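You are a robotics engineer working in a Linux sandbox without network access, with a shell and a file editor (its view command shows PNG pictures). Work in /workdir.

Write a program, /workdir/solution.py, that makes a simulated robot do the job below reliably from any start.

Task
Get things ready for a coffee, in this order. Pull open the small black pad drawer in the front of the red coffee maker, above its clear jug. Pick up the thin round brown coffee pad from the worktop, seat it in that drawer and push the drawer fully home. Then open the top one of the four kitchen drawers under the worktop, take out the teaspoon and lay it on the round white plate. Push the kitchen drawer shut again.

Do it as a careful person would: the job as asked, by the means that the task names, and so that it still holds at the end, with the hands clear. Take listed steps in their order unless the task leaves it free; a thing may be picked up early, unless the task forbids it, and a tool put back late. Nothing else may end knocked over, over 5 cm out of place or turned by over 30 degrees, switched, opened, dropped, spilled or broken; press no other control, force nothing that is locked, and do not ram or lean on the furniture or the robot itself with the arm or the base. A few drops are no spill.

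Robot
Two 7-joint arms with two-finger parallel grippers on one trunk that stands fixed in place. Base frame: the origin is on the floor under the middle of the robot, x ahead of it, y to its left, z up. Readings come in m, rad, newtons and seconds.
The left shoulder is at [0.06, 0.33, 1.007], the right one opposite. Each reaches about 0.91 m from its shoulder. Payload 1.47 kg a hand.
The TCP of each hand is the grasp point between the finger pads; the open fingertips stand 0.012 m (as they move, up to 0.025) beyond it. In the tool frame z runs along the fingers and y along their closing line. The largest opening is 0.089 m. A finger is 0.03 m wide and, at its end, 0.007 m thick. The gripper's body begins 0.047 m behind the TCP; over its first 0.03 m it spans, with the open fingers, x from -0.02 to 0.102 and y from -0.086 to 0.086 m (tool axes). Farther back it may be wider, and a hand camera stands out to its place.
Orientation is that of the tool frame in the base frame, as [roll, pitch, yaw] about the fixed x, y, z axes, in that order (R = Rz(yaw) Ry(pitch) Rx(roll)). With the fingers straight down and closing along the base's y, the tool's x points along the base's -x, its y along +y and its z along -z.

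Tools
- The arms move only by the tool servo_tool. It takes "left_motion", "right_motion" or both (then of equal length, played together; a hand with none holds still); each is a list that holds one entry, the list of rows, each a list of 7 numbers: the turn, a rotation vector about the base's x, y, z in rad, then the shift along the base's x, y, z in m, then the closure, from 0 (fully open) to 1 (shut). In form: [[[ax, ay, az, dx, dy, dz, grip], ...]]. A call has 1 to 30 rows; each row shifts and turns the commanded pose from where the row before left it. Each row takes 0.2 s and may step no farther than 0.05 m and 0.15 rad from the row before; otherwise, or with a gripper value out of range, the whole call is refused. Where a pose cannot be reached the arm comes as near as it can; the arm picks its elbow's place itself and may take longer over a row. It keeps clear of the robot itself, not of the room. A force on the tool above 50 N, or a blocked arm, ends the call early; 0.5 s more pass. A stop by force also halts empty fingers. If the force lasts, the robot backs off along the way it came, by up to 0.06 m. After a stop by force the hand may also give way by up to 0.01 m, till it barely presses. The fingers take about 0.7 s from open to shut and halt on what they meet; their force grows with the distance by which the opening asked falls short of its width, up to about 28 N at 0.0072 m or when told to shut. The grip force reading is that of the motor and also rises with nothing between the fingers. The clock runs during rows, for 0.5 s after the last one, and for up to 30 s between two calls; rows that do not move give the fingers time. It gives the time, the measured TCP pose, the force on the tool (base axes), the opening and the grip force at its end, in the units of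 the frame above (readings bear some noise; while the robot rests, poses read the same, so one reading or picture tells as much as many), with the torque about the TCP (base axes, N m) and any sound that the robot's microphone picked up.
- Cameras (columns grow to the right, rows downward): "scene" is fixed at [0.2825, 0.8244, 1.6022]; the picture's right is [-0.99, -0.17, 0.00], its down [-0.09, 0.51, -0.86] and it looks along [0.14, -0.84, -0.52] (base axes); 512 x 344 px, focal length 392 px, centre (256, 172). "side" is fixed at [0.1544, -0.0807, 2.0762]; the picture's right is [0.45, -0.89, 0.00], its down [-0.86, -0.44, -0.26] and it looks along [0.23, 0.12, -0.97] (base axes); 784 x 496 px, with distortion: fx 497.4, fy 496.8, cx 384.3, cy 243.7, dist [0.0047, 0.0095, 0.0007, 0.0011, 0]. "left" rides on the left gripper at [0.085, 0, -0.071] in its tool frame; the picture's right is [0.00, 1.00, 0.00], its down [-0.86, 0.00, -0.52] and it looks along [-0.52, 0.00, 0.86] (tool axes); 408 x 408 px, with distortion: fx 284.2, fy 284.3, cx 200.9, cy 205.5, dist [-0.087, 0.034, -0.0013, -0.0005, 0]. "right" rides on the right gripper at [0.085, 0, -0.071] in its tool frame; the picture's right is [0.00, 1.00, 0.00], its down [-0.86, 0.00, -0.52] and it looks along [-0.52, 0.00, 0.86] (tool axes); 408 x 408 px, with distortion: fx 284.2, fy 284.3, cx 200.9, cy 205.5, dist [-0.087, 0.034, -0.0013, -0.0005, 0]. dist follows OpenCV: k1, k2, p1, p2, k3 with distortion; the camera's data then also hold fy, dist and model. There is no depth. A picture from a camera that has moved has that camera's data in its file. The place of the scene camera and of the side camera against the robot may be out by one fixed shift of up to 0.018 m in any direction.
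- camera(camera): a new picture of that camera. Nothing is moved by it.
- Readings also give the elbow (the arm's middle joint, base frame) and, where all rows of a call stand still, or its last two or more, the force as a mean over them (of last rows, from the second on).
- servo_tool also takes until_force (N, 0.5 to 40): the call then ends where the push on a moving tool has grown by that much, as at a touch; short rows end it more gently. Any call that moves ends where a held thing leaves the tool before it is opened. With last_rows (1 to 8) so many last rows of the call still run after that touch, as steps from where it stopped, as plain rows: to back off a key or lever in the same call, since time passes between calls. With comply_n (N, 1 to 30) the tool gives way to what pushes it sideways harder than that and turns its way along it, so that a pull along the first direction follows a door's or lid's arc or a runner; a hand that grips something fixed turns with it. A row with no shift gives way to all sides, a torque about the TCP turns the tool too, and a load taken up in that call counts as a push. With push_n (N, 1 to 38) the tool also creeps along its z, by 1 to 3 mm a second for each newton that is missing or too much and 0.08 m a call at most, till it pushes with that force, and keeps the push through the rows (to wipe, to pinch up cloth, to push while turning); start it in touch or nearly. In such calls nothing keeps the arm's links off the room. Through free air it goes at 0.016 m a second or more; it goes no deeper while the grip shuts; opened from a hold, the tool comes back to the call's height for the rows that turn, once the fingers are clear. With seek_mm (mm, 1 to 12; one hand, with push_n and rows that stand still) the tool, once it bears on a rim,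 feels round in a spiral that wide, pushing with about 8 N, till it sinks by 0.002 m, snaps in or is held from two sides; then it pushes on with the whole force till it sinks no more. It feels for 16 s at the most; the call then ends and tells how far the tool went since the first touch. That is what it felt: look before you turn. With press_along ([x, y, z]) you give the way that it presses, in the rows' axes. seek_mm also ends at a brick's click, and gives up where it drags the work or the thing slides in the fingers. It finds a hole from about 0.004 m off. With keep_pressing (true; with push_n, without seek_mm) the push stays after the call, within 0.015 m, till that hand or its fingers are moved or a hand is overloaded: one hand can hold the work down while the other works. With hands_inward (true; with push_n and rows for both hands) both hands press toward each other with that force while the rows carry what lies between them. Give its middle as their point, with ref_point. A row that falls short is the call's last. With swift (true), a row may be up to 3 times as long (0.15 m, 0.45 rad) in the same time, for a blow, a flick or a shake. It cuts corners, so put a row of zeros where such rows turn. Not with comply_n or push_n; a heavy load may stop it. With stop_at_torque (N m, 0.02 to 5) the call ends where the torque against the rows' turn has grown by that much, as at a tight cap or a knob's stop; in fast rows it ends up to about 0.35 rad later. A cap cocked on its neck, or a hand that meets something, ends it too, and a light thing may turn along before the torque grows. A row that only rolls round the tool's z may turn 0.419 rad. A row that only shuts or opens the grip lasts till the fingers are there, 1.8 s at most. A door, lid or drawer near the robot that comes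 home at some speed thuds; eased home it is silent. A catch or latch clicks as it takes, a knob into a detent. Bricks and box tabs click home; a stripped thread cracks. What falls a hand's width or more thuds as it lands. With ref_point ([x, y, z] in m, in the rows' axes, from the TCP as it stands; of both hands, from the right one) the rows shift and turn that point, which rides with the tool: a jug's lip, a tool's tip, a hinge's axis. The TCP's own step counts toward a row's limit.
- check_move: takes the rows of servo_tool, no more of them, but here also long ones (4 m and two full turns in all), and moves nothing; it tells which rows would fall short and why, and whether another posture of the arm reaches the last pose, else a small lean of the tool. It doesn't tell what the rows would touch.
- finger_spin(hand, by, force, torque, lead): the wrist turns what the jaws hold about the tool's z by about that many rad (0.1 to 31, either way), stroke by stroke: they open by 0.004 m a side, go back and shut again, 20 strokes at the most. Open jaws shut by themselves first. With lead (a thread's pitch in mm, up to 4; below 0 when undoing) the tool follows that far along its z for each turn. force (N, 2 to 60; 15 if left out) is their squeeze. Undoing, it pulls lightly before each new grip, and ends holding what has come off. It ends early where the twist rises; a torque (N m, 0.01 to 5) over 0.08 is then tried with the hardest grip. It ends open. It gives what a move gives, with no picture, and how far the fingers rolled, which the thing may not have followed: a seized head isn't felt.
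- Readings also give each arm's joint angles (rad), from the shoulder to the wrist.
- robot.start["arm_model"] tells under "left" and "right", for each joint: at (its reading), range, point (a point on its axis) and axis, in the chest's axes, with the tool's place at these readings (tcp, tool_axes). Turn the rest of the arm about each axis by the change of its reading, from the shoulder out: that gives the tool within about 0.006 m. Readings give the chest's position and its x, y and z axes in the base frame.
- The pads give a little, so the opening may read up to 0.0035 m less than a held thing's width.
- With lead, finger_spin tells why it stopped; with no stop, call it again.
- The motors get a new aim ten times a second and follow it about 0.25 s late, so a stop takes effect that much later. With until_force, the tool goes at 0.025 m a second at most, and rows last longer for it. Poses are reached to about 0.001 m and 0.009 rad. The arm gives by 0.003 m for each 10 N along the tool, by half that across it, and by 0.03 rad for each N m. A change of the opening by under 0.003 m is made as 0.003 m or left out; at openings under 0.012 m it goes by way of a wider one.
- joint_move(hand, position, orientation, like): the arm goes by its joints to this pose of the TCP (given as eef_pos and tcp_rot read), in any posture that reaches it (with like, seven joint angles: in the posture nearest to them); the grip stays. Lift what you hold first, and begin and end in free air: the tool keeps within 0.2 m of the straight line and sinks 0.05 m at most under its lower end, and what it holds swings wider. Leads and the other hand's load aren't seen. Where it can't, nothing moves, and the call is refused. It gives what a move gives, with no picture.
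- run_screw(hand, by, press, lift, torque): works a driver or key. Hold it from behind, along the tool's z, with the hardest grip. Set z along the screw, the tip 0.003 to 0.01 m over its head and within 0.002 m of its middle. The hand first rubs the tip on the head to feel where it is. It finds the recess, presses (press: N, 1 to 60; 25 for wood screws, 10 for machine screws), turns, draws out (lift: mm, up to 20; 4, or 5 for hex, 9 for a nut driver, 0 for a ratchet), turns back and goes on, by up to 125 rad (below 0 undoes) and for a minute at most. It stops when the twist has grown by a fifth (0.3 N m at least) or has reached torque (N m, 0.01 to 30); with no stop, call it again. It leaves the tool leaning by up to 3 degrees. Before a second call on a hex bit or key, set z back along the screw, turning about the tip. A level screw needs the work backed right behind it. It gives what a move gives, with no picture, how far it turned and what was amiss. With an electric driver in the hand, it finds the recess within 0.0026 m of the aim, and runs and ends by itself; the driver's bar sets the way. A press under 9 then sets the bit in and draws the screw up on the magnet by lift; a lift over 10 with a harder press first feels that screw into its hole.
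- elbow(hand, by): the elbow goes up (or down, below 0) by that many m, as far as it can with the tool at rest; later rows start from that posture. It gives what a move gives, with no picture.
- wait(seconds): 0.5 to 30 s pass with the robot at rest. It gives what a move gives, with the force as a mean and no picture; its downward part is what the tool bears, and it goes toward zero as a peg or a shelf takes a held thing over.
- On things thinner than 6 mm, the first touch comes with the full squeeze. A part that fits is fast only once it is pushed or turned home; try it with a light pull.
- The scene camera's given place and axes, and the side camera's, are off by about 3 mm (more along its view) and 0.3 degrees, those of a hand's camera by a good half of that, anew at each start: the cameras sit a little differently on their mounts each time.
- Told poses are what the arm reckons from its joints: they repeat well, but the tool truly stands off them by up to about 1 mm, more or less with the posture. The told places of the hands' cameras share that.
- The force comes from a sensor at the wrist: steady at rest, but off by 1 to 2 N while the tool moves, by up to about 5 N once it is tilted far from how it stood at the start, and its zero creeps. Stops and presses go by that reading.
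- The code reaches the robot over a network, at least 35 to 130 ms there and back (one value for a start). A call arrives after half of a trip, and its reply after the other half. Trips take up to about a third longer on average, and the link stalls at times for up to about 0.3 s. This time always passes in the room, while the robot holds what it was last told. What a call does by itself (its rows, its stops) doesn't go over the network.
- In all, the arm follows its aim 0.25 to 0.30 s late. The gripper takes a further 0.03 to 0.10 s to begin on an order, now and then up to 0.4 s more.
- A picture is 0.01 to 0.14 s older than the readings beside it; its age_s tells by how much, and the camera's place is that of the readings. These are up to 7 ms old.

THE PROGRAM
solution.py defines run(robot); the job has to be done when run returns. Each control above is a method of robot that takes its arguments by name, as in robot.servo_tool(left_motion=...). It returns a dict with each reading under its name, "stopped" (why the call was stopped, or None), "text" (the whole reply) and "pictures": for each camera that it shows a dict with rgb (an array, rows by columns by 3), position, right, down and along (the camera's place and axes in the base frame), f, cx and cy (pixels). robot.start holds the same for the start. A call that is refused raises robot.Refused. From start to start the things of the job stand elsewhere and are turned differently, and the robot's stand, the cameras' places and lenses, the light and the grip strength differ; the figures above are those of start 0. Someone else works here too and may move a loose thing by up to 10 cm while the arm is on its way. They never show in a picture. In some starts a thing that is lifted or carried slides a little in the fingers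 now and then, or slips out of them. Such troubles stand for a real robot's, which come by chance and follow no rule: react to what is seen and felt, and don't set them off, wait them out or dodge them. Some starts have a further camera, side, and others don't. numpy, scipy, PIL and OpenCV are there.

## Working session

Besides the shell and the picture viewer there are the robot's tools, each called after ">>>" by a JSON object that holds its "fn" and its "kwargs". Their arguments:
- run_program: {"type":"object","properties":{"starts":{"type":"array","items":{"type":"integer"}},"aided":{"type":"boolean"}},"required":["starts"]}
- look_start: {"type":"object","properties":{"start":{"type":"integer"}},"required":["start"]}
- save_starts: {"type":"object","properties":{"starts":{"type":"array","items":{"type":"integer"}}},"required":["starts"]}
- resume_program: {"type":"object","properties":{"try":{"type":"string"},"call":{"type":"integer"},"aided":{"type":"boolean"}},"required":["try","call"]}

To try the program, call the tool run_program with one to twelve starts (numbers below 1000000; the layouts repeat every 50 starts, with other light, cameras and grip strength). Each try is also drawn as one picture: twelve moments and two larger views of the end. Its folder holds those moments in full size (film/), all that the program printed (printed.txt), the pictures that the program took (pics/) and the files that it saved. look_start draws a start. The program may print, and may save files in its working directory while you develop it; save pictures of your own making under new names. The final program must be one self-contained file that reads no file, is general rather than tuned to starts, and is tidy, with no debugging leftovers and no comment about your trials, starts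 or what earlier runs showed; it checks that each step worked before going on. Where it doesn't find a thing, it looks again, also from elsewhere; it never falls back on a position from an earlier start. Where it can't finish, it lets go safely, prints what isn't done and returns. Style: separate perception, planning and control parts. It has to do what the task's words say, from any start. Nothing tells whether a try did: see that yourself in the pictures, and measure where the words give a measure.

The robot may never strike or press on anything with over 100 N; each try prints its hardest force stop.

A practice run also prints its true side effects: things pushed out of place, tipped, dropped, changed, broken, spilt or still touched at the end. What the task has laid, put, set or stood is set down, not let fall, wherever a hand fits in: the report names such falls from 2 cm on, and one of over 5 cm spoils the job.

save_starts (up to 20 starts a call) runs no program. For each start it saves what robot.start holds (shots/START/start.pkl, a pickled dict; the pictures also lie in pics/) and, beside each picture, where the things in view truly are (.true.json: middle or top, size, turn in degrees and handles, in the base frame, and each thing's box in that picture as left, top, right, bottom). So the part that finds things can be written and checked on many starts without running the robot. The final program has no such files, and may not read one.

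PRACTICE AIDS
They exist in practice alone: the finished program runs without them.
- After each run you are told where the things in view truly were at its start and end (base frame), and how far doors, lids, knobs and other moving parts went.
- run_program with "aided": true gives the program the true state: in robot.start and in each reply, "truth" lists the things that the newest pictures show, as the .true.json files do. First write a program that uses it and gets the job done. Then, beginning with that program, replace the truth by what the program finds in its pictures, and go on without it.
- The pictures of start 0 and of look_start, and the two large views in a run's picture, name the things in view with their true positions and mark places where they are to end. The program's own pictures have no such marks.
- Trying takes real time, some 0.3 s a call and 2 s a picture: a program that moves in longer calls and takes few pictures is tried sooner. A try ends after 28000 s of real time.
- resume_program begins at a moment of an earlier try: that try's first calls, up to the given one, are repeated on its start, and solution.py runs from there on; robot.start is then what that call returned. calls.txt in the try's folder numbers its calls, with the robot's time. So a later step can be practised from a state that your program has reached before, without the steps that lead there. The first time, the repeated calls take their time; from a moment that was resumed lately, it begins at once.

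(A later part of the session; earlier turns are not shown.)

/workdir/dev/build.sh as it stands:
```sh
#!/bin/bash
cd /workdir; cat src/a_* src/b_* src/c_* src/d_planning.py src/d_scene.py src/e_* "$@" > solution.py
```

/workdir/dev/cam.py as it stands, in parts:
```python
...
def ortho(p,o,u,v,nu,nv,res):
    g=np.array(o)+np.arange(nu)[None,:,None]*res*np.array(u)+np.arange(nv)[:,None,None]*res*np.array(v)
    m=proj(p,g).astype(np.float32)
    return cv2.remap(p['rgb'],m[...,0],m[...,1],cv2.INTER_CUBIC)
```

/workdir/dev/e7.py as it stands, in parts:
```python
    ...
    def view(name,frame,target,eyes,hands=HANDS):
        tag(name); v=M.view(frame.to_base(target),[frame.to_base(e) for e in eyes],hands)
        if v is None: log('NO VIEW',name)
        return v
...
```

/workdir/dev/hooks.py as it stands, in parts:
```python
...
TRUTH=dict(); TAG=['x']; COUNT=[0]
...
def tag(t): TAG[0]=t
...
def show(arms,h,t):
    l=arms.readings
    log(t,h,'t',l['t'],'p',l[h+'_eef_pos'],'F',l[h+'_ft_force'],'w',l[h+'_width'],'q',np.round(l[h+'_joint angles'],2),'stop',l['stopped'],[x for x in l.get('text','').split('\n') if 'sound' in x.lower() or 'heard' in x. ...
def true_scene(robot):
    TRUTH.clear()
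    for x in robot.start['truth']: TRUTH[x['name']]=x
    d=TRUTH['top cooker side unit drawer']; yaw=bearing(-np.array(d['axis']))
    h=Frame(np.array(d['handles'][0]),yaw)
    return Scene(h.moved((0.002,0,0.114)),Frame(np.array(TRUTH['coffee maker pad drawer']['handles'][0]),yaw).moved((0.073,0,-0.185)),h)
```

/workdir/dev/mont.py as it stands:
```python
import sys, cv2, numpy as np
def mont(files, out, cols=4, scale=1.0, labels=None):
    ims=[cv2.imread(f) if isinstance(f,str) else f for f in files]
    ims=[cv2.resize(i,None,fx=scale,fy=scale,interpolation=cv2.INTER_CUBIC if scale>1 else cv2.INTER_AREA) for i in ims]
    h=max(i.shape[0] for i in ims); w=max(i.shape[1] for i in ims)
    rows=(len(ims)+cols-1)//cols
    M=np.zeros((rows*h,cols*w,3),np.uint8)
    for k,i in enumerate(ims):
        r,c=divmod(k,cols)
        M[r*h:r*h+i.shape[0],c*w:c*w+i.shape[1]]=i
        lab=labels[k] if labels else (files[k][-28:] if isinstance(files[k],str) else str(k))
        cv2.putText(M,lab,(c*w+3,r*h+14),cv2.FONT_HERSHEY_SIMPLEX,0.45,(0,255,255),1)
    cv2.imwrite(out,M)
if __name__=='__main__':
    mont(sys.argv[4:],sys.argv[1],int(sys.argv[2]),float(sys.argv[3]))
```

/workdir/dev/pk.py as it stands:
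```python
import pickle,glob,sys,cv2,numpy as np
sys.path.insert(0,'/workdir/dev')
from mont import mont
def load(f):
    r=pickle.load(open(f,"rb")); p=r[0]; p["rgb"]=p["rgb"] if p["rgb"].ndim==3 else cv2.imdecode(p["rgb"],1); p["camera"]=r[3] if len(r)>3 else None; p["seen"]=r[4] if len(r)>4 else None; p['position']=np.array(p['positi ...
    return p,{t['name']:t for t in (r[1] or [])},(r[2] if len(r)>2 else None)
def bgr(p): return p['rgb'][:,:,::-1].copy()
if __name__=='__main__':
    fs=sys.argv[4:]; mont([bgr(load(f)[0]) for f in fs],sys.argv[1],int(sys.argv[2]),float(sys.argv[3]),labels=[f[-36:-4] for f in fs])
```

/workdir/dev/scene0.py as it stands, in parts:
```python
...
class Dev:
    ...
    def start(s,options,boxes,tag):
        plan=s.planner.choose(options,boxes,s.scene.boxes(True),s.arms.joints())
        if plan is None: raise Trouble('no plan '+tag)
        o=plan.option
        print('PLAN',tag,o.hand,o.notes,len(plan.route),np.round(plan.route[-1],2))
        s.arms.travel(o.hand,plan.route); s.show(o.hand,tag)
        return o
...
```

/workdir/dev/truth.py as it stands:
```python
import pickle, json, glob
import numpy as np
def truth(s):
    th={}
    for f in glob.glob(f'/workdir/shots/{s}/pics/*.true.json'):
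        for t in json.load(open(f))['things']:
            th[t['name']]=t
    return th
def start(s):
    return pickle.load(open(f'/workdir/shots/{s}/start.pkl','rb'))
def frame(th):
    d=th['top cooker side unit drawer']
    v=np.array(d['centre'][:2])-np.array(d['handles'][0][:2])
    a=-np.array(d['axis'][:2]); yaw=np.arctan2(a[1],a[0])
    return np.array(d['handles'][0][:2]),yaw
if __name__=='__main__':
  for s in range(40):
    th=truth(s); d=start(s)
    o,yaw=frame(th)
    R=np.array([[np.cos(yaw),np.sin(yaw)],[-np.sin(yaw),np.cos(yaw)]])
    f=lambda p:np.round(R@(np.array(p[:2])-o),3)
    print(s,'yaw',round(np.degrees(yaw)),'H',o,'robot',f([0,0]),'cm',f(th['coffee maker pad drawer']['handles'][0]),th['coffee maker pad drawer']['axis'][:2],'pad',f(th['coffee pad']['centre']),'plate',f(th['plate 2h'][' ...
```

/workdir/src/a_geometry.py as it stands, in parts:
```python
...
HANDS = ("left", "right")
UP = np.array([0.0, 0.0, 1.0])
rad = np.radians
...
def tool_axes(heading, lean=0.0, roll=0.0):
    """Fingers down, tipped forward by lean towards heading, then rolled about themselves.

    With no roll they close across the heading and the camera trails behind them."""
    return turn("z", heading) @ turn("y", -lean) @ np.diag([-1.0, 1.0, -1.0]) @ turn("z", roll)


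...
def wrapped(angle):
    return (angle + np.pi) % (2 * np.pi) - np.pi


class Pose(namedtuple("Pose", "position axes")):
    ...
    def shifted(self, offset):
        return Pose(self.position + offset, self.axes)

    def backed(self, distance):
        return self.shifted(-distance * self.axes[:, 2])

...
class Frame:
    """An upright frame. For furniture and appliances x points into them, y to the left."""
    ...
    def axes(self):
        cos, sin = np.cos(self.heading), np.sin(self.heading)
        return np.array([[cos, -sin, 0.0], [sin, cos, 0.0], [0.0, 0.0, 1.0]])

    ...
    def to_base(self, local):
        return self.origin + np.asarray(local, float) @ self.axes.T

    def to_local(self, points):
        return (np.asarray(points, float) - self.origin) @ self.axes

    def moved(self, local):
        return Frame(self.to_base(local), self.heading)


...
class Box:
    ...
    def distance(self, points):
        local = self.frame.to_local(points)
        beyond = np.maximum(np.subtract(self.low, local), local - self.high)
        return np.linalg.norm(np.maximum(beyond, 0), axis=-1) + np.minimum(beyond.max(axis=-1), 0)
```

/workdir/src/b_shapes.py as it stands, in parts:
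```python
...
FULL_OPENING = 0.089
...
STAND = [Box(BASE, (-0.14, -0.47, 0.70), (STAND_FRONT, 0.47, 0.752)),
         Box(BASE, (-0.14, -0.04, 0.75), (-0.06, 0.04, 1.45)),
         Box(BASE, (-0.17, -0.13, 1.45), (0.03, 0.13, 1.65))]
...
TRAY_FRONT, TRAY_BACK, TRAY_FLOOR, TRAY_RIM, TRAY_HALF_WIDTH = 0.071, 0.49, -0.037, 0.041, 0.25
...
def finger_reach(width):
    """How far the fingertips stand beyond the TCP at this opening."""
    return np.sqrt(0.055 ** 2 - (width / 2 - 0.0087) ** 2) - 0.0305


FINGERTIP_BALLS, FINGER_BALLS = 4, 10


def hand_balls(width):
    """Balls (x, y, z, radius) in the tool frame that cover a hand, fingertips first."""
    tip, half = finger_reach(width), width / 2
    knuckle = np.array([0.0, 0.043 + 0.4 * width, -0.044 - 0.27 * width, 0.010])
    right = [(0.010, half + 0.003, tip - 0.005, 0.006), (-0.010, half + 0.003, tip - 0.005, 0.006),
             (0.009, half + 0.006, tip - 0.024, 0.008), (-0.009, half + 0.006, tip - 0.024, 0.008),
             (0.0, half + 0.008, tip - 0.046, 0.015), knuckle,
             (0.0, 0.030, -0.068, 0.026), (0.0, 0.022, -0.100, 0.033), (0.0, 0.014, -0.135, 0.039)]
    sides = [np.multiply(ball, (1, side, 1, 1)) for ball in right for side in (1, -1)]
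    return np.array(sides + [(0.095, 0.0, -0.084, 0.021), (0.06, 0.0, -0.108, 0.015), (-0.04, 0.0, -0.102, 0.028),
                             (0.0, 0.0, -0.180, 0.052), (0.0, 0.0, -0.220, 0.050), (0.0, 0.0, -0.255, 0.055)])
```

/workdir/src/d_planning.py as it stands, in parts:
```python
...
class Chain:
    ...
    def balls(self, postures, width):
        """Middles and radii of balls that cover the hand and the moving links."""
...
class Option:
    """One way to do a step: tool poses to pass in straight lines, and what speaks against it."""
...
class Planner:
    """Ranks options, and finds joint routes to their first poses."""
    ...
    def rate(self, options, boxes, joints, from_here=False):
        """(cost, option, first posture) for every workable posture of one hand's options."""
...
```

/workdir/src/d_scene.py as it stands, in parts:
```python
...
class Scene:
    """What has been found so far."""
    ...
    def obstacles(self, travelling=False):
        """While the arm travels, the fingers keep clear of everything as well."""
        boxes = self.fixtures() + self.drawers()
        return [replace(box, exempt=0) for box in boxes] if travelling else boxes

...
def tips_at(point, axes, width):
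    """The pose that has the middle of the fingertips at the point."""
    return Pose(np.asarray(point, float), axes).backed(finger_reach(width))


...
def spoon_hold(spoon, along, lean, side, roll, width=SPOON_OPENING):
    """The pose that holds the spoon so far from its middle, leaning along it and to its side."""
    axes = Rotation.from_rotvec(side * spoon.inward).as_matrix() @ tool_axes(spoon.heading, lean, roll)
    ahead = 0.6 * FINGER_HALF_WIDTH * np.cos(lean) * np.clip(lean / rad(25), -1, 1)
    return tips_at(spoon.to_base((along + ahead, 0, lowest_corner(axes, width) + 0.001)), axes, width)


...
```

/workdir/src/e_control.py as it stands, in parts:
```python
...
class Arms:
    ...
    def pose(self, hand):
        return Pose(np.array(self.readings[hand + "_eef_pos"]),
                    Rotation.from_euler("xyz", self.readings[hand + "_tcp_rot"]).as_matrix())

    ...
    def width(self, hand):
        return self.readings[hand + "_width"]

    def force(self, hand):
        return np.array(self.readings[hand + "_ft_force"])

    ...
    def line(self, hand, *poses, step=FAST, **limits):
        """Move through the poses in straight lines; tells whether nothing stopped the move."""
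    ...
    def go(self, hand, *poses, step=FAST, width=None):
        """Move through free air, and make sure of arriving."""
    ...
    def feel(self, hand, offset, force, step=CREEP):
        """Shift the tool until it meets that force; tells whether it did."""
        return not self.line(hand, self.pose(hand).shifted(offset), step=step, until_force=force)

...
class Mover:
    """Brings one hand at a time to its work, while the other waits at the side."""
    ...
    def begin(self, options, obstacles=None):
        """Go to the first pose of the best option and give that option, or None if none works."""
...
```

```bash
cd /workdir; python3 - <<'EOF'
import sys,pickle; sys.path.insert(0,'/workdir/dev')
import pk,cam,numpy as np,cv2
from scipy.spatial.transform import Rotation as R
from mont import mont
ims=[]
for n,ax in (('03',0),('11',1)):
    p,t,r=pk.load(f'runs/005_start0/{n}_scene.pkl'); l=pickle.load(open(f'runs/005_start0/pose{n}.pkl','rb'))
    P=np.array(l['left_eef_pos']); A=R.from_euler('xyz',l['left_tcp_rot']).as_matrix(); print(l['left_width'])
    o=P-0.12*A[:,ax]-0.26*A[:,2]
    im=cam.ortho(p,o,A[:,ax],A[:,2],720,900,1/3000)[:,:,::-1].copy(); im=(255*(im/255.)**0.6).astype(np.uint8)
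    for k in range(0,900,60):
        cv2.line(im,(0,k),(720,k),(0,255,0) if k==780 else (120,120,0),1); cv2.line(im,(k,0),(k,900),(0,255,0) if k==360 else (120,120,0),1)
    ims.append(im)
mont(ims,'/workdir/view/m.png',2)
EOF
```

```text
0.0
0.0179
```

View /workdir/view/m.png

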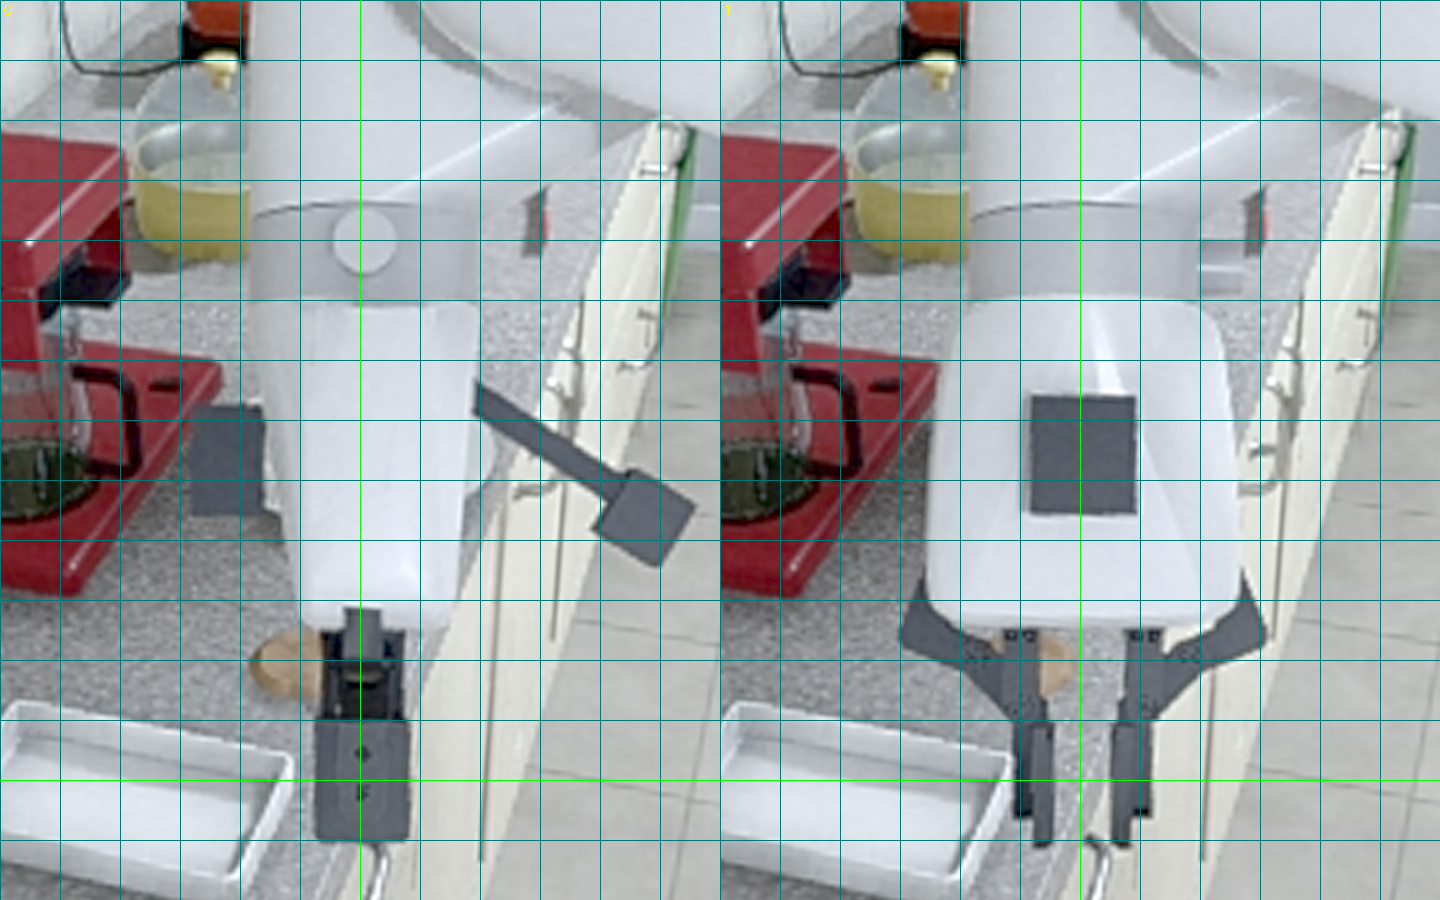

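```bash
cd /workdir; python3 - <<'EOF'
s=open('src/b_shapes.py').read()
i=s.index('FINGERTIP_BALLS, FINGER_BALLS')
s=s[:i]+'''FINGERTIP_BALLS, FINGER_BALLS = 4, 10


def hand_balls(width):
    """Balls (x, y, z, radius) in the tool frame that outline a hand, from the fingertips up."""
    tip, half = finger_reach(width), width / 2
    knuckle = np.array([0.0, 0.045 + 0.4 * width, -0.042 - 0.27 * width, 0.009])
    half_hand = [(0.012, half + 0.003, tip - 0.004, 0.005), (-0.012, half + 0.003, tip - 0.004, 0.005),
                 (0.009, half + 0.007, tip - 0.018, 0.008), (-0.009, half + 0.007, tip - 0.018, 0.008),
                 (0.0, half + 0.005, tip - 0.042, 0.015), knuckle,
                 (knuckle + (0.0, half + 0.009, tip - 0.045, 0.013)) / 2]
    for back in np.linspace(0.0, 0.078, 6):
        radius = 0.012 + 0.2 * back
        half_hand += [(x, 0.052 - 0.07 * back - radius, -0.06 - back, radius)
                      for x in (radius - 0.021 - 0.18 * back, 0.030 + 0.09 * back - radius)]
    half_hand += [(-0.052, 0.013, z, 0.006) for z in (-0.089, -0.103, -0.118)]
    camera = [(0.095, 0.0, -0.085, 0.0185), (0.07, 0.0, -0.105, 0.009), (0.05, 0.0, -0.118, 0.009), (0.03, 0.0, -0.105, 0.016)]
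    wrist = [(0.0, 0.0, -0.165, 0.040), (0.0, 0.045, -0.17, 0.015), (0.0, 0.0, -0.19, 0.042),
             (0.0, 0.0, -0.22, 0.048), (0.0, 0.0, -0.255, 0.055)]
    return np.array([np.multiply(ball, (1, side, 1, 1)) for ball in half_hand for side in (1, -1)] + camera + wrist)


'''
open('src/b_shapes.py','w').write(s)
EOF
cat > dev/lib.py <<'EOF'
import sys,types,glob
sys.path.insert(0,'/workdir/dev')
_src=''.join(open(f).read() for f in sorted(glob.glob('/workdir/src/[abc]_*'))+['/workdir/src/d_planning.py','/workdir/src/d_scene.py']+sorted(glob.glob('/workdir/src/[e-z]_*')))
open('/tmp/lib_src.py','w').write(_src)
exec(compile(_src,'/tmp/lib_src.py','exec'))
EOF
cat > /tmp/cov.py <<'EOF'
import sys; sys.path.insert(0,'/workdir/dev')
from lib import *
H=Frame(np.array([0.6,0,0.796]),0.0)
def cov(out,maxside,margin=0.004,alongs=(-0.035,-0.02,0.005,0.047)):
    sc=Scene(H.moved((0.002,0,0.114)),None,H,0,out); boxes=sc.obstacles(); balls=hand_balls(0.02)
    grid=list(product(alongs,rad(np.arange(-70,71,10)),rad(np.arange(-maxside,maxside+1,10)),rad([0,180])))
    print('out',out,'maxside',maxside)
    for yaw in (0,30,60,90,120,150,180):
        sp=Frame(H.to_base((0,0,TRAY_FLOOR)),rad(yaw))
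        ps=[spoon_hold(sp,*g,width=0.02) for g in grid]
        P=np.array([p.position for p in ps]); A=np.array([p.axes for p in ps])
        M=P[:,None]+balls[:,:3]@A.swapaxes(-1,-2); row=''
        for x in np.arange(-0.06,0.13,0.02):
            free=np.full(M.shape[:2],1.)
            for b in boxes: free[:,b.exempt:]=np.minimum(free[:,b.exempt:],b.distance(M[:,b.exempt:]+[x,0,0]))
            ok=np.flatnonzero((free-balls[:,3]).min(1)>margin)
            if len(ok):
                i=min(ok,key=lambda i:abs(grid[i][1])+2*abs(grid[i][2])+(grid[i][0]>0.02)*0.5); g=grid[i]
                row+=' %s%+03d/%+03d'%('hhnB'[alongs.index(g[0])],round(np.degrees(g[1])),round(np.degrees(g[2])))
            else: row+='    .    '
        print('%3d'%yaw,row)
print('   ',' '.join('%8.2f'%x for x in np.arange(-0.06,0.13,0.02)))
cov(0.305,50); cov(0.305,20); cov(0.25,50); cov(0.186,50)
EOF
python3 /tmp/cov.py
```

```text
       -0.06    -0.04    -0.02     0.00     0.02     0.04     0.06     0.08     0.10     0.12
out 0.305 maxside 50
  0  h+00/+00 h+00/+00 h+10/+00 h+20/+00 h+30/+00 h+40/+00    .        .        .        .    
 30  h+00/+00 h+00/+00 h+10/+00 h+20/+00 h+40/+00 h+40/-10 h+40/-30 h+60/-30    .        .    
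 60  h+00/+00 h+00/+00 h+00/-10 h+40/+00 h+00/-40 h+60/-20 h+30/-50    .        .        .    
 90  h+00/+00 h+00/-10 h+00/-20 h+00/-40 h+00/-50    .        .        .        .        .    
120  n+00/+00 n-20/+00 n-40/+00 n-60/+00 n-60/-10 B-60/-10 B-60/-30    .        .        .    
150  n+00/+00 n-20/+00 B+00/+00 n-40/+00 B-30/+00 B-40/+00 B-60/-10 B-60/-20    .        .    
180  n+00/+00 n-10/+00 B+00/+00 n-30/+00 n-40/+00 B-30/+00 B-40/+00    .        .        .    
out 0.305 maxside 20
  0  h+00/+00 h+00/+00 h+10/+00 h+20/+00 h+30/+00 h+40/+00    .        .        .        .    
 30  h+00/+00 h+00/+00 h+10/+00 h+20/+00 h+40/+00 h+40/-10 h+60/-20    .        .        .    
 60  h+00/+00 h+00/+00 h+00/-10 h+40/+00 h+40/-20 h+60/-20    .        .        .        .    
 90  h+00/+00 h+00/-10 h+00/-20    .        .        .        .        .        .        .    
120  n+00/+00 n-20/+00 n-40/+00 n-60/+00 n-60/-10 B-60/-10    .        .        .        .    
150  n+00/+00 n-20/+00 B+00/+00 n-40/+00 B-30/+00 B-40/+00 B-60/-10 B-60/-20    .        .    
180  n+00/+00 n-10/+00 B+00/+00 n-30/+00 n-40/+00 B-30/+00 B-40/+00    .        .        .    
out 0.25 maxside 50
  0  h-10/+00 h+00/+00 h+10/+00 h+20/+00 h+30/+00 h+40/+00    .        .        .        .    
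 30  h+00/+00 h+00/+00 h+10/+00 h+20/+00 h+40/+00 h+40/-10 h+40/-30    .        .        .    
 60  h+00/+00 h+00/+00 h+00/-10 h+40/+00 h+00/-40 h+60/-20 h+30/-50    .        .        .    
 90  h+00/+00 h+00/-10 h+00/-20 h+00/-40 h+00/-50    .        .        .        .        .    
120  n+00/+00 n-20/+00 n-40/+00 n-60/+00 n-60/-10 B-60/-10    .        .        .        .    
150  n+00/+00 n-20/+00 B+00/+00 n-40/+00 B-30/+00 B-40/+00 B-40/-20 B-40/-40    .        .    
180  n+00/+00 n-10/+00 B+00/+00 n-30/+00 n-40/+00 B-30/+00 B-40/+00    .        .        .    
out 0.186 maxside 50
  0  h+00/+00 h+00/+00    .        .        .        .        .        .        .        .    
 30  n-20/-40 n-10/-40 h-10/-40 h-10/-40    .        .        .        .        .        .    
 60  B+20/-10 n+00/-10 h+00/-10 h+40/+00    .        .        .        .        .        .    
 90     .     h-40/-10 h+00/-20    .        .        .        .        .        .        .    
120  h+20/-20 h-40/+00 n-40/+00 B-40/+00 B+30/-50    .        .        .        .        .    
150  n+20/-30 h+10/-50 h+00/-50 n+00/-50 B+10/-50    .        .        .        .        .    
180     .     B+10/+00 B-10/+00    .        .        .        .        .        .        .    
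```

```bash
cd /workdir; ls runs/009_start22/*spoon* runs/009_start4/*spoon* ; for s in 22 4 32; do grep -n camera runs/009_start$s/calls.txt | awk -F: '{print $2}' | awk '{printf "%d:%s ", NR, $1}'; echo; ls runs/009_start$s | grep -E "drawer|spoon" | tr '\n' ' '; done
cat >> dev/hooks.py <<'EOF'
def resumed(robot,n):
    import sys; sys.path.insert(0,'/workdir/dev'); import truth as TR
    now=dict(robot.start); st=TR.start(n); st['truth']=list(TR.truth(n).values()); robot.start=st
    sc=true_scene(robot); M=Mover(robot,sc); M.arms.readings=now
    M.arms.closure={h:float(np.clip(1-M.arms.width(h)/FULL_OPENING,0,1)) for h in HANDS}
    return sc,M,M.arms
def true_spoon(sc):
    t=TRUTH['teaspoon']; return Frame(np.r_[t['centre'][:2],sc.handle.origin[2]+TRAY_FLOOR],rad(t['yaw']))
def spoon_text(sc):
    t=TRUTH['teaspoon']; return f"spoon {np.round(sc.handle.to_local(t['centre']),3)} yaw {round(np.degrees(wrapped(rad(t['yaw'])-sc.handle.heading)))} tilt {t['tilt']}"
EOF
cat > dev/e8.py <<'EOF'
def run(robot):
    sc,M,A=resumed(robot,22); sc.drawer_out=0.3; K=sc.kitchen
    tag('look'); M.view(sc.handle.to_base((0.02,-0.06,TRAY_FLOOR)),[sc.handle.to_base((-0.2,-0.06,0.17))]); print(spoon_text(sc))
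    for along,lean,move,mode in ((-0.05,35,(-0.04,0,0),'pos'),(-0.02,40,(-0.03,0,0),'push'),(-0.055,20,(0,0.1,0),'push'),(0.047,30,(-0.03,-0.06,0),'push'),(0.005,30,(-0.03,0,0),'pos')):
        sp=true_spoon(sc); c=sp.to_base((along,0,0.004)); os=[]
        for hand,roll in product(HANDS,(90,-90)):
            ax=tool_axes(K.heading,rad(lean),rad(roll)); p=tips_at(c+0.007*(np.cos(rad(lean))*K.inward+np.sin(rad(lean))*UP),ax,0.0)
            os.append(Option(hand,[p.shifted(0.02*UP).backed(0.15),p.shifted(0.02*UP),p,p.shifted(K.axes@move)],0.0))
        o=M.begin(os)
        if not o: print('none',along); continue
        h=o.hand; A.go(h,o.poses[1],step=0.02); A.feel(h,-0.025*UP,2.5); print(along,mode,'height',np.round(A.pose(h).position[2]-o.poses[2].position[2]+0.004,4),A.force(h))
        if mode=='pos':
            A.line(h,A.pose(h).shifted(-0.0007*UP)); print('  F',A.force(h)); A.line(h,A.pose(h).shifted(K.axes@move),step=0.005)
        else: A.line(h,A.pose(h).shifted(K.axes@move),step=0.005,push_n=3,press_along=[0,0,-1])
        print('  after',np.round(A.pose(h).position-o.poses[3].position,4),A.force(h),A.readings['stopped'])
        A.go(h,A.pose(h).shifted(0.02*UP)); A.go(h,A.pose(h).backed(0.15)); tag('after'); A.view(h); print('  ',spoon_text(sc))
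EOF
dev/build.sh dev/hooks.py dev/e8.py
```

```text
runs/009_start22/24_spoonlook.pkl
runs/009_start4/23_spoonlook.pkl
1:3 2:4 3:7 4:11 5:14 6:17 7:22 8:33 9:37 10:41 11:47 12:49 13:59 14:63 15:71 16:75 17:78 18:81 19:85 20:90 21:103 22:113 23:116 24:121 25:126 26:137 27:149 28:152 29:153 
22_drawer.pkl 23_drawer.pkl 24_spoonlook.pkl 27_drawershut.pkl 1:4 2:5 3:9 4:13 5:16 6:19 7:23 8:34 9:38 10:44 11:50 12:52 13:63 14:68 15:76 16:80 17:83 18:86 19:90 20:94 21:107 22:110 23:113 24:118 25:131 26:134 27:135 
21_drawer.pkl 22_drawer.pkl 23_spoonlook.pkl 25_drawershut.pkl 1:4 2:5 3:9 4:13 5:16 6:19 7:25 8:36 9:40 10:46 11:52 12:54 13:65 14:70 15:78 16:82 17:85 18:89 19:92 20:96 21:107 22:110 23:115 24:126 25:130 26:131 
21_drawer.pkl 22_drawer.pkl 24_drawershut.pkl 
```

>>> {"fn": "resume_program", "kwargs": {"try": "009_start22", "call": 120, "aided": true}}

```text
start 22: the program ran to its end; ended at 174 s after 6 calls; force stops 0; side effects: none; picture: runs/010_start22/film.png
truly, at the start (base frame, m): coffee maker pad drawer middle [0.714, -0.1, 1.09], slid to -0.0 (shut 0.0, open 0.115); coffee pad middle [0.53, 0.027, 0.915], turned 170.0 degrees; coffee basket top [0.725, -0.1, 1.083], turned -90.0 degrees; top cooker side unit drawer middle [0.675, 0.093, 0.778], slid to 0.0 (shut 0.0, open 0.475); plate 2h top [0.512, -0.17, 0.915], turned -179.0 degrees; plate middle [0.512, -0.17, 0.921], turned -179.0 degrees; coffee pad dish middle [0.55, 0.15, 0.922], turned -90.0 degrees
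truly, at the end (base frame, m): coffee maker pad drawer middle [0.714, -0.099, 1.09], slid to 0.0001 (shut 0.0, open 0.115); coffee pad middle [0.726, -0.101, 1.089], turned -166.0 degrees; coffee basket top [0.725, -0.099, 1.083], turned -90.0 degrees; top cooker side unit drawer middle [0.375, 0.093, 0.778], slid to 0.3003 (shut 0.0, open 0.475); teaspoon middle [0.45, 0.03, 0.767], turned 59.0 degrees; plate 2h top [0.512, -0.17, 0.915], turned -179.0 degrees; coffee pad dish middle [0.55, 0.15, 0.922], turned -90.0 degrees; plate middle [0.512, -0.17, 0.921], turned -179.0 degrees; coffee jug middle [0.704, -0.099, 0.992], turned -90.0 degrees; toaster browning dial middle [0.642, 0.32, 0.948], turned to 100.0 degrees (shut 0.0, open 250.0); coffee maker switch middle [0.676, -0.239, 0.943], turned to -10.0 degrees (shut -10.0, open 10.0)
truly, parts that move: coffee maker pad drawer slides from 0 (shut) to 115 (open) mm: -0 at the start, -0 to 112.5 on the way, 0.1 at the end; top cooker side unit drawer slides from 0 (shut) to 475 (open) mm: 0 at the start, 0 to 300.7 on the way, 300.3 at the end; coffee maker switch turns from -10 (shut) to 10 (open) degrees: -10 at the start, -10 to -10 on the way, -10 at the end; coffee maker socket switch turns from -10 (shut) to 10 (open) degrees: 10 at the start, 10 to 10 on the way, 10 at the end; toaster browning dial turns from 0 (shut) to 250 (open) degrees: 100 at the start, 100 to 100 on the way, 100 at the end; toaster cancel button slides from 0 (shut) to 2 (open) mm: -0 at the start, -0 to -0 on the way, -0 at the end; toaster lever slides from 0 (shut) to 76 (open) mm: -0 at the start, -0 to -0 on the way, -0 at the end; second cooker side unit drawer slides from 0 (shut) to 475 (open) mm: 0 at the start, 0 to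 0 on the way, 0 at the end
spoon [ 0.022 -0.063 -0.029] yaw 59 tilt 5
none -0.05
none -0.02
none -0.055
none 0.047
none 0.005
```

```bash
cd /workdir; cat > /tmp/t.py <<'EOF'
import sys; sys.path.insert(0,'/workdir/dev')
from lib import *
import truth as TR
st=TR.start(22); P=Planner(st)
H=Frame(np.array([0.428,0.093,0.796]),0.0)
sc=Scene(H.moved((0.002,0,0.114)),None,H,0,0.3); K=sc.kitchen
sp=Frame(H.to_base((0.022,-0.063,TRAY_FLOOR)),rad(59))
balls=hand_balls(0.0)
for along,lean in ((-0.05,35),(-0.02,40),(-0.055,20),(-0.05,45)):
  c=sp.to_base((along,0,0.004))
  for roll in (90,-90):
    ax=tool_axes(K.heading,rad(lean),rad(roll)); p=tips_at(c+0.007*(np.cos(rad(lean))*K.inward+np.sin(rad(lean))*UP),ax,0.0)
    for q in (p,p.shifted(0.02*UP),p.shifted(0.02*UP).backed(0.15)):
        M=q.position+balls[:,:3]@ax.T
        r=[((b.distance(M[b.exempt:])-balls[b.exempt:,3]).min(),i,b.exempt+int((b.distance(M[b.exempt:])-balls[b.exempt:,3]).argmin())) for i,b in enumerate(sc.obstacles()+STAND)]
        print(along,lean,roll,np.round(min(r),4),end=' | ')
    o=Option('right',[p.shifted(0.02*UP).backed(0.15),p.shifted(0.02*UP),p],0.0)
    J={h:np.array(st[h+'_joint angles']) for h in HANDS}
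    print(len(P.rate([o],[],J)),len(P.rate([replace(o,hand='left')],[],J)))
EOF
python3 /tmp/t.py
```

```text
-0.05 35 90 [7.1e-03 0.0e+00 1.4e+01] | -0.05 35 90 [-5.6e-03  0.0e+00  1.0e+01] | -0.05 35 90 [0.0845 0.     4.    ] | 7 3
-0.05 35 -90 [7.1e-03 0.0e+00 1.5e+01] | -0.05 35 -90 [-5.6e-03  0.0e+00  1.1e+01] | -0.05 35 -90 [0.0845 0.     5.    ] | 2 7
-0.02 40 90 [3.0e-03 0.0e+00 1.4e+01] | -0.02 40 90 [-5.8e-03  0.0e+00  1.0e+01] | -0.02 40 90 [0.0802 0.     4.    ] | 7 5
-0.02 40 -90 [3.0e-03 0.0e+00 1.5e+01] | -0.02 40 -90 [-5.8e-03  0.0e+00  1.1e+01] | -0.02 40 -90 [0.0802 0.     5.    ] | 3 4
-0.055 20 90 [-1.3e-02  0.0e+00  1.8e+01] | -0.055 20 90 [-0.0192  0.     14.    ] | -0.055 20 90 [ 0.0522  1.     12.    ] | 9 1
-0.055 20 -90 [-1.3e-02  0.0e+00  1.9e+01] | -0.055 20 -90 [-0.0192  0.     15.    ] | -0.055 20 -90 [ 0.0522  1.     13.    ] | 2 8
-0.05 45 90 [ 0.0147 12.     11.    ] | -0.05 45 90 [6.9e-03 0.0e+00 1.0e+01] | -0.05 45 90 [ 0.0617  8.     11.    ] | 5 5
-0.05 45 -90 [ 0.0147 12.     10.    ] | -0.05 45 -90 [6.9e-03 0.0e+00 1.1e+01] | -0.05 45 -90 [ 0.0617  8.     10.    ] | 4 5
```

```bash
cd /workdir; cat > dev/e8.py <<'EOF'
def run(robot):
    sc,M,A=resumed(robot,22); sc.drawer_out=0.3; K=sc.kitchen
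    tag('look'); M.view(sc.handle.to_base((0.02,-0.06,TRAY_FLOOR)),[sc.handle.to_base((-0.2,-0.06,0.17))]); print(spoon_text(sc))
    for along,move,mode in ((-0.05,(-0.02,0,0),'pos'),(0.0,(-0.03,0,0),'push'),(-0.055,(0,0.1,0),'push'),(0.047,(-0.02,-0.06,0),'push'),(0.005,(-0.02,0,0),'pos')):
        sp=true_spoon(sc); c=sp.to_base((along,0,0.004)); os=[]
        for hand,roll,lean in product(HANDS,(90,-90),(20,30,40,45,50,55)):
            ax=tool_axes(K.heading,rad(lean),rad(roll)); p=tips_at(c+0.007*(np.cos(rad(lean))*K.inward+np.sin(rad(lean))*UP),ax,0.0)
            e=p.shifted(0.015*UP-0.02*K.inward)
            os.append(Option(hand,[e.backed(0.15),e,p.shifted(0.015*UP),p,p.shifted(K.axes@move)],0.0,lean/20,dict(lean=lean)))
        o=M.begin(os)
        if not o: print('none',along); continue
        h=o.hand; A.go(h,*o.poses[1:3],step=0.02); A.feel(h,-0.02*UP,2.5); print(along,mode,o.notes,'height',np.round(A.pose(h).position[2]-o.poses[3].position[2]+0.004,4),A.force(h))
        if mode=='pos':
            A.line(h,A.pose(h).shifted(-0.0007*UP)); print('  F',A.force(h)); A.line(h,A.pose(h).shifted(K.axes@move),step=0.005)
        else: A.line(h,A.pose(h).shifted(K.axes@move),step=0.005,push_n=3,press_along=[0,0,-1])
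        print('  after',np.round(A.pose(h).position-o.poses[4].position,4),A.force(h),A.readings['stopped'])
        A.go(h,A.pose(h).shifted(0.015*UP)); A.go(h,A.pose(h).backed(0.15)); tag('after'); A.view(h); print('  ',spoon_text(sc))
EOF
dev/build.sh dev/hooks.py dev/e8.py
```

```text
(no output)
```

>>> {"fn": "resume_program", "kwargs": {"try": "009_start22", "call": 120, "aided": true}}

```text
start 22: the program ran to its end; ended at 228 s after 41 calls; force stops 0; side effects: none; picture: runs/011_start22/film.png
truly, at the start (base frame, m): coffee maker pad drawer middle [0.714, -0.1, 1.09], slid to -0.0 (shut 0.0, open 0.115); coffee pad middle [0.53, 0.027, 0.915], turned 170.0 degrees; coffee basket top [0.725, -0.1, 1.083], turned -90.0 degrees; top cooker side unit drawer middle [0.675, 0.093, 0.778], slid to 0.0 (shut 0.0, open 0.475); plate 2h top [0.512, -0.17, 0.915], turned -179.0 degrees; plate middle [0.512, -0.17, 0.921], turned -179.0 degrees; coffee pad dish middle [0.55, 0.15, 0.922], turned -90.0 degrees
truly, at the end (base frame, m): coffee maker pad drawer middle [0.714, -0.099, 1.09], slid to 0.0001 (shut 0.0, open 0.115); top cooker side unit drawer middle [0.375, 0.093, 0.778], slid to 0.3003 (shut 0.0, open 0.475); teaspoon middle [0.414, 0.13, 0.767], turned 56.0 degrees; plate 2h top [0.512, -0.17, 0.915], turned -179.0 degrees; coffee pad dish middle [0.55, 0.15, 0.922], turned -90.0 degrees; plate middle [0.512, -0.17, 0.921], turned -179.0 degrees; toaster browning dial middle [0.642, 0.32, 0.948], turned to 100.0 degrees (shut 0.0, open 250.0); toaster cancel button middle [0.645, 0.38, 0.948], slid to -0.0 (shut 0.0, open 0.002)
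truly, parts that move: coffee maker pad drawer slides from 0 (shut) to 115 (open) mm: -0 at the start, -0 to 0.1 on the way, 0.1 at the end; top cooker side unit drawer slides from 0 (shut) to 475 (open) mm: 0 at the start, 0 to 300.3 on the way, 300.3 at the end; toaster browning dial turns from 0 (shut) to 250 (open) degrees: 100 at the start, 100 to 100 on the way, 100 at the end; second cooker side unit drawer slides from 0 (shut) to 475 (open) mm: 0 at the start, 0 to 0 on the way, 0 at the end; coffee maker switch turns from -10 (shut) to 10 (open) degrees: -10 at the start, -10 to -10 on the way, -10 at the end; third cooker side unit drawer slides from 0 (shut) to 475 (open) mm: 0 at the start, 0 to 0 on the way, 0 at the end; toaster cancel button slides from 0 (shut) to 2 (open) mm: -0 at the start, -0 to -0 on the way, -0 at the end
spoon [ 0.022 -0.063 -0.029] yaw 59 tilt 5
-0.05 pos {'lean': 45} height 0.0028 [ 0.3 -0.4  1.4]
  F [ 0.5 -0.9  2.9]
  after [ 0.0003  0.0009 -0.0015] [ 1.1 -0.5  3.6] None
   spoon [ 0.001 -0.062 -0.029] yaw 58 tilt 13
0.0 push {'lean': 45} height 0.0112 [ 0.5 -0.2  1.4]
  after [-0.0002  0.0006  0.0034] [ 0.5 -0.1  0.9] None
   spoon [ 0.001 -0.062 -0.029] yaw 58 tilt 13
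-0.055 push {'lean': 40} height 0.0024 [ 0.9 -0.6  1.5]
  after [-0.0001  0.0009 -0.0021] [ 0.4 -1.2  3.4] None
   spoon [ 0.002  0.037 -0.029] yaw 58 tilt 0
none 0.047
0.005 pos {'lean': 50} height 0.0115 [0.5 0.  1.3]
  F [ 0.2 -0.6  2.7]
  after [-0.0007  0.0012  0.0068] [ 0.5 -0.3  1. ] None
   spoon [-0.014  0.037 -0.029] yaw 56 tilt 13
```

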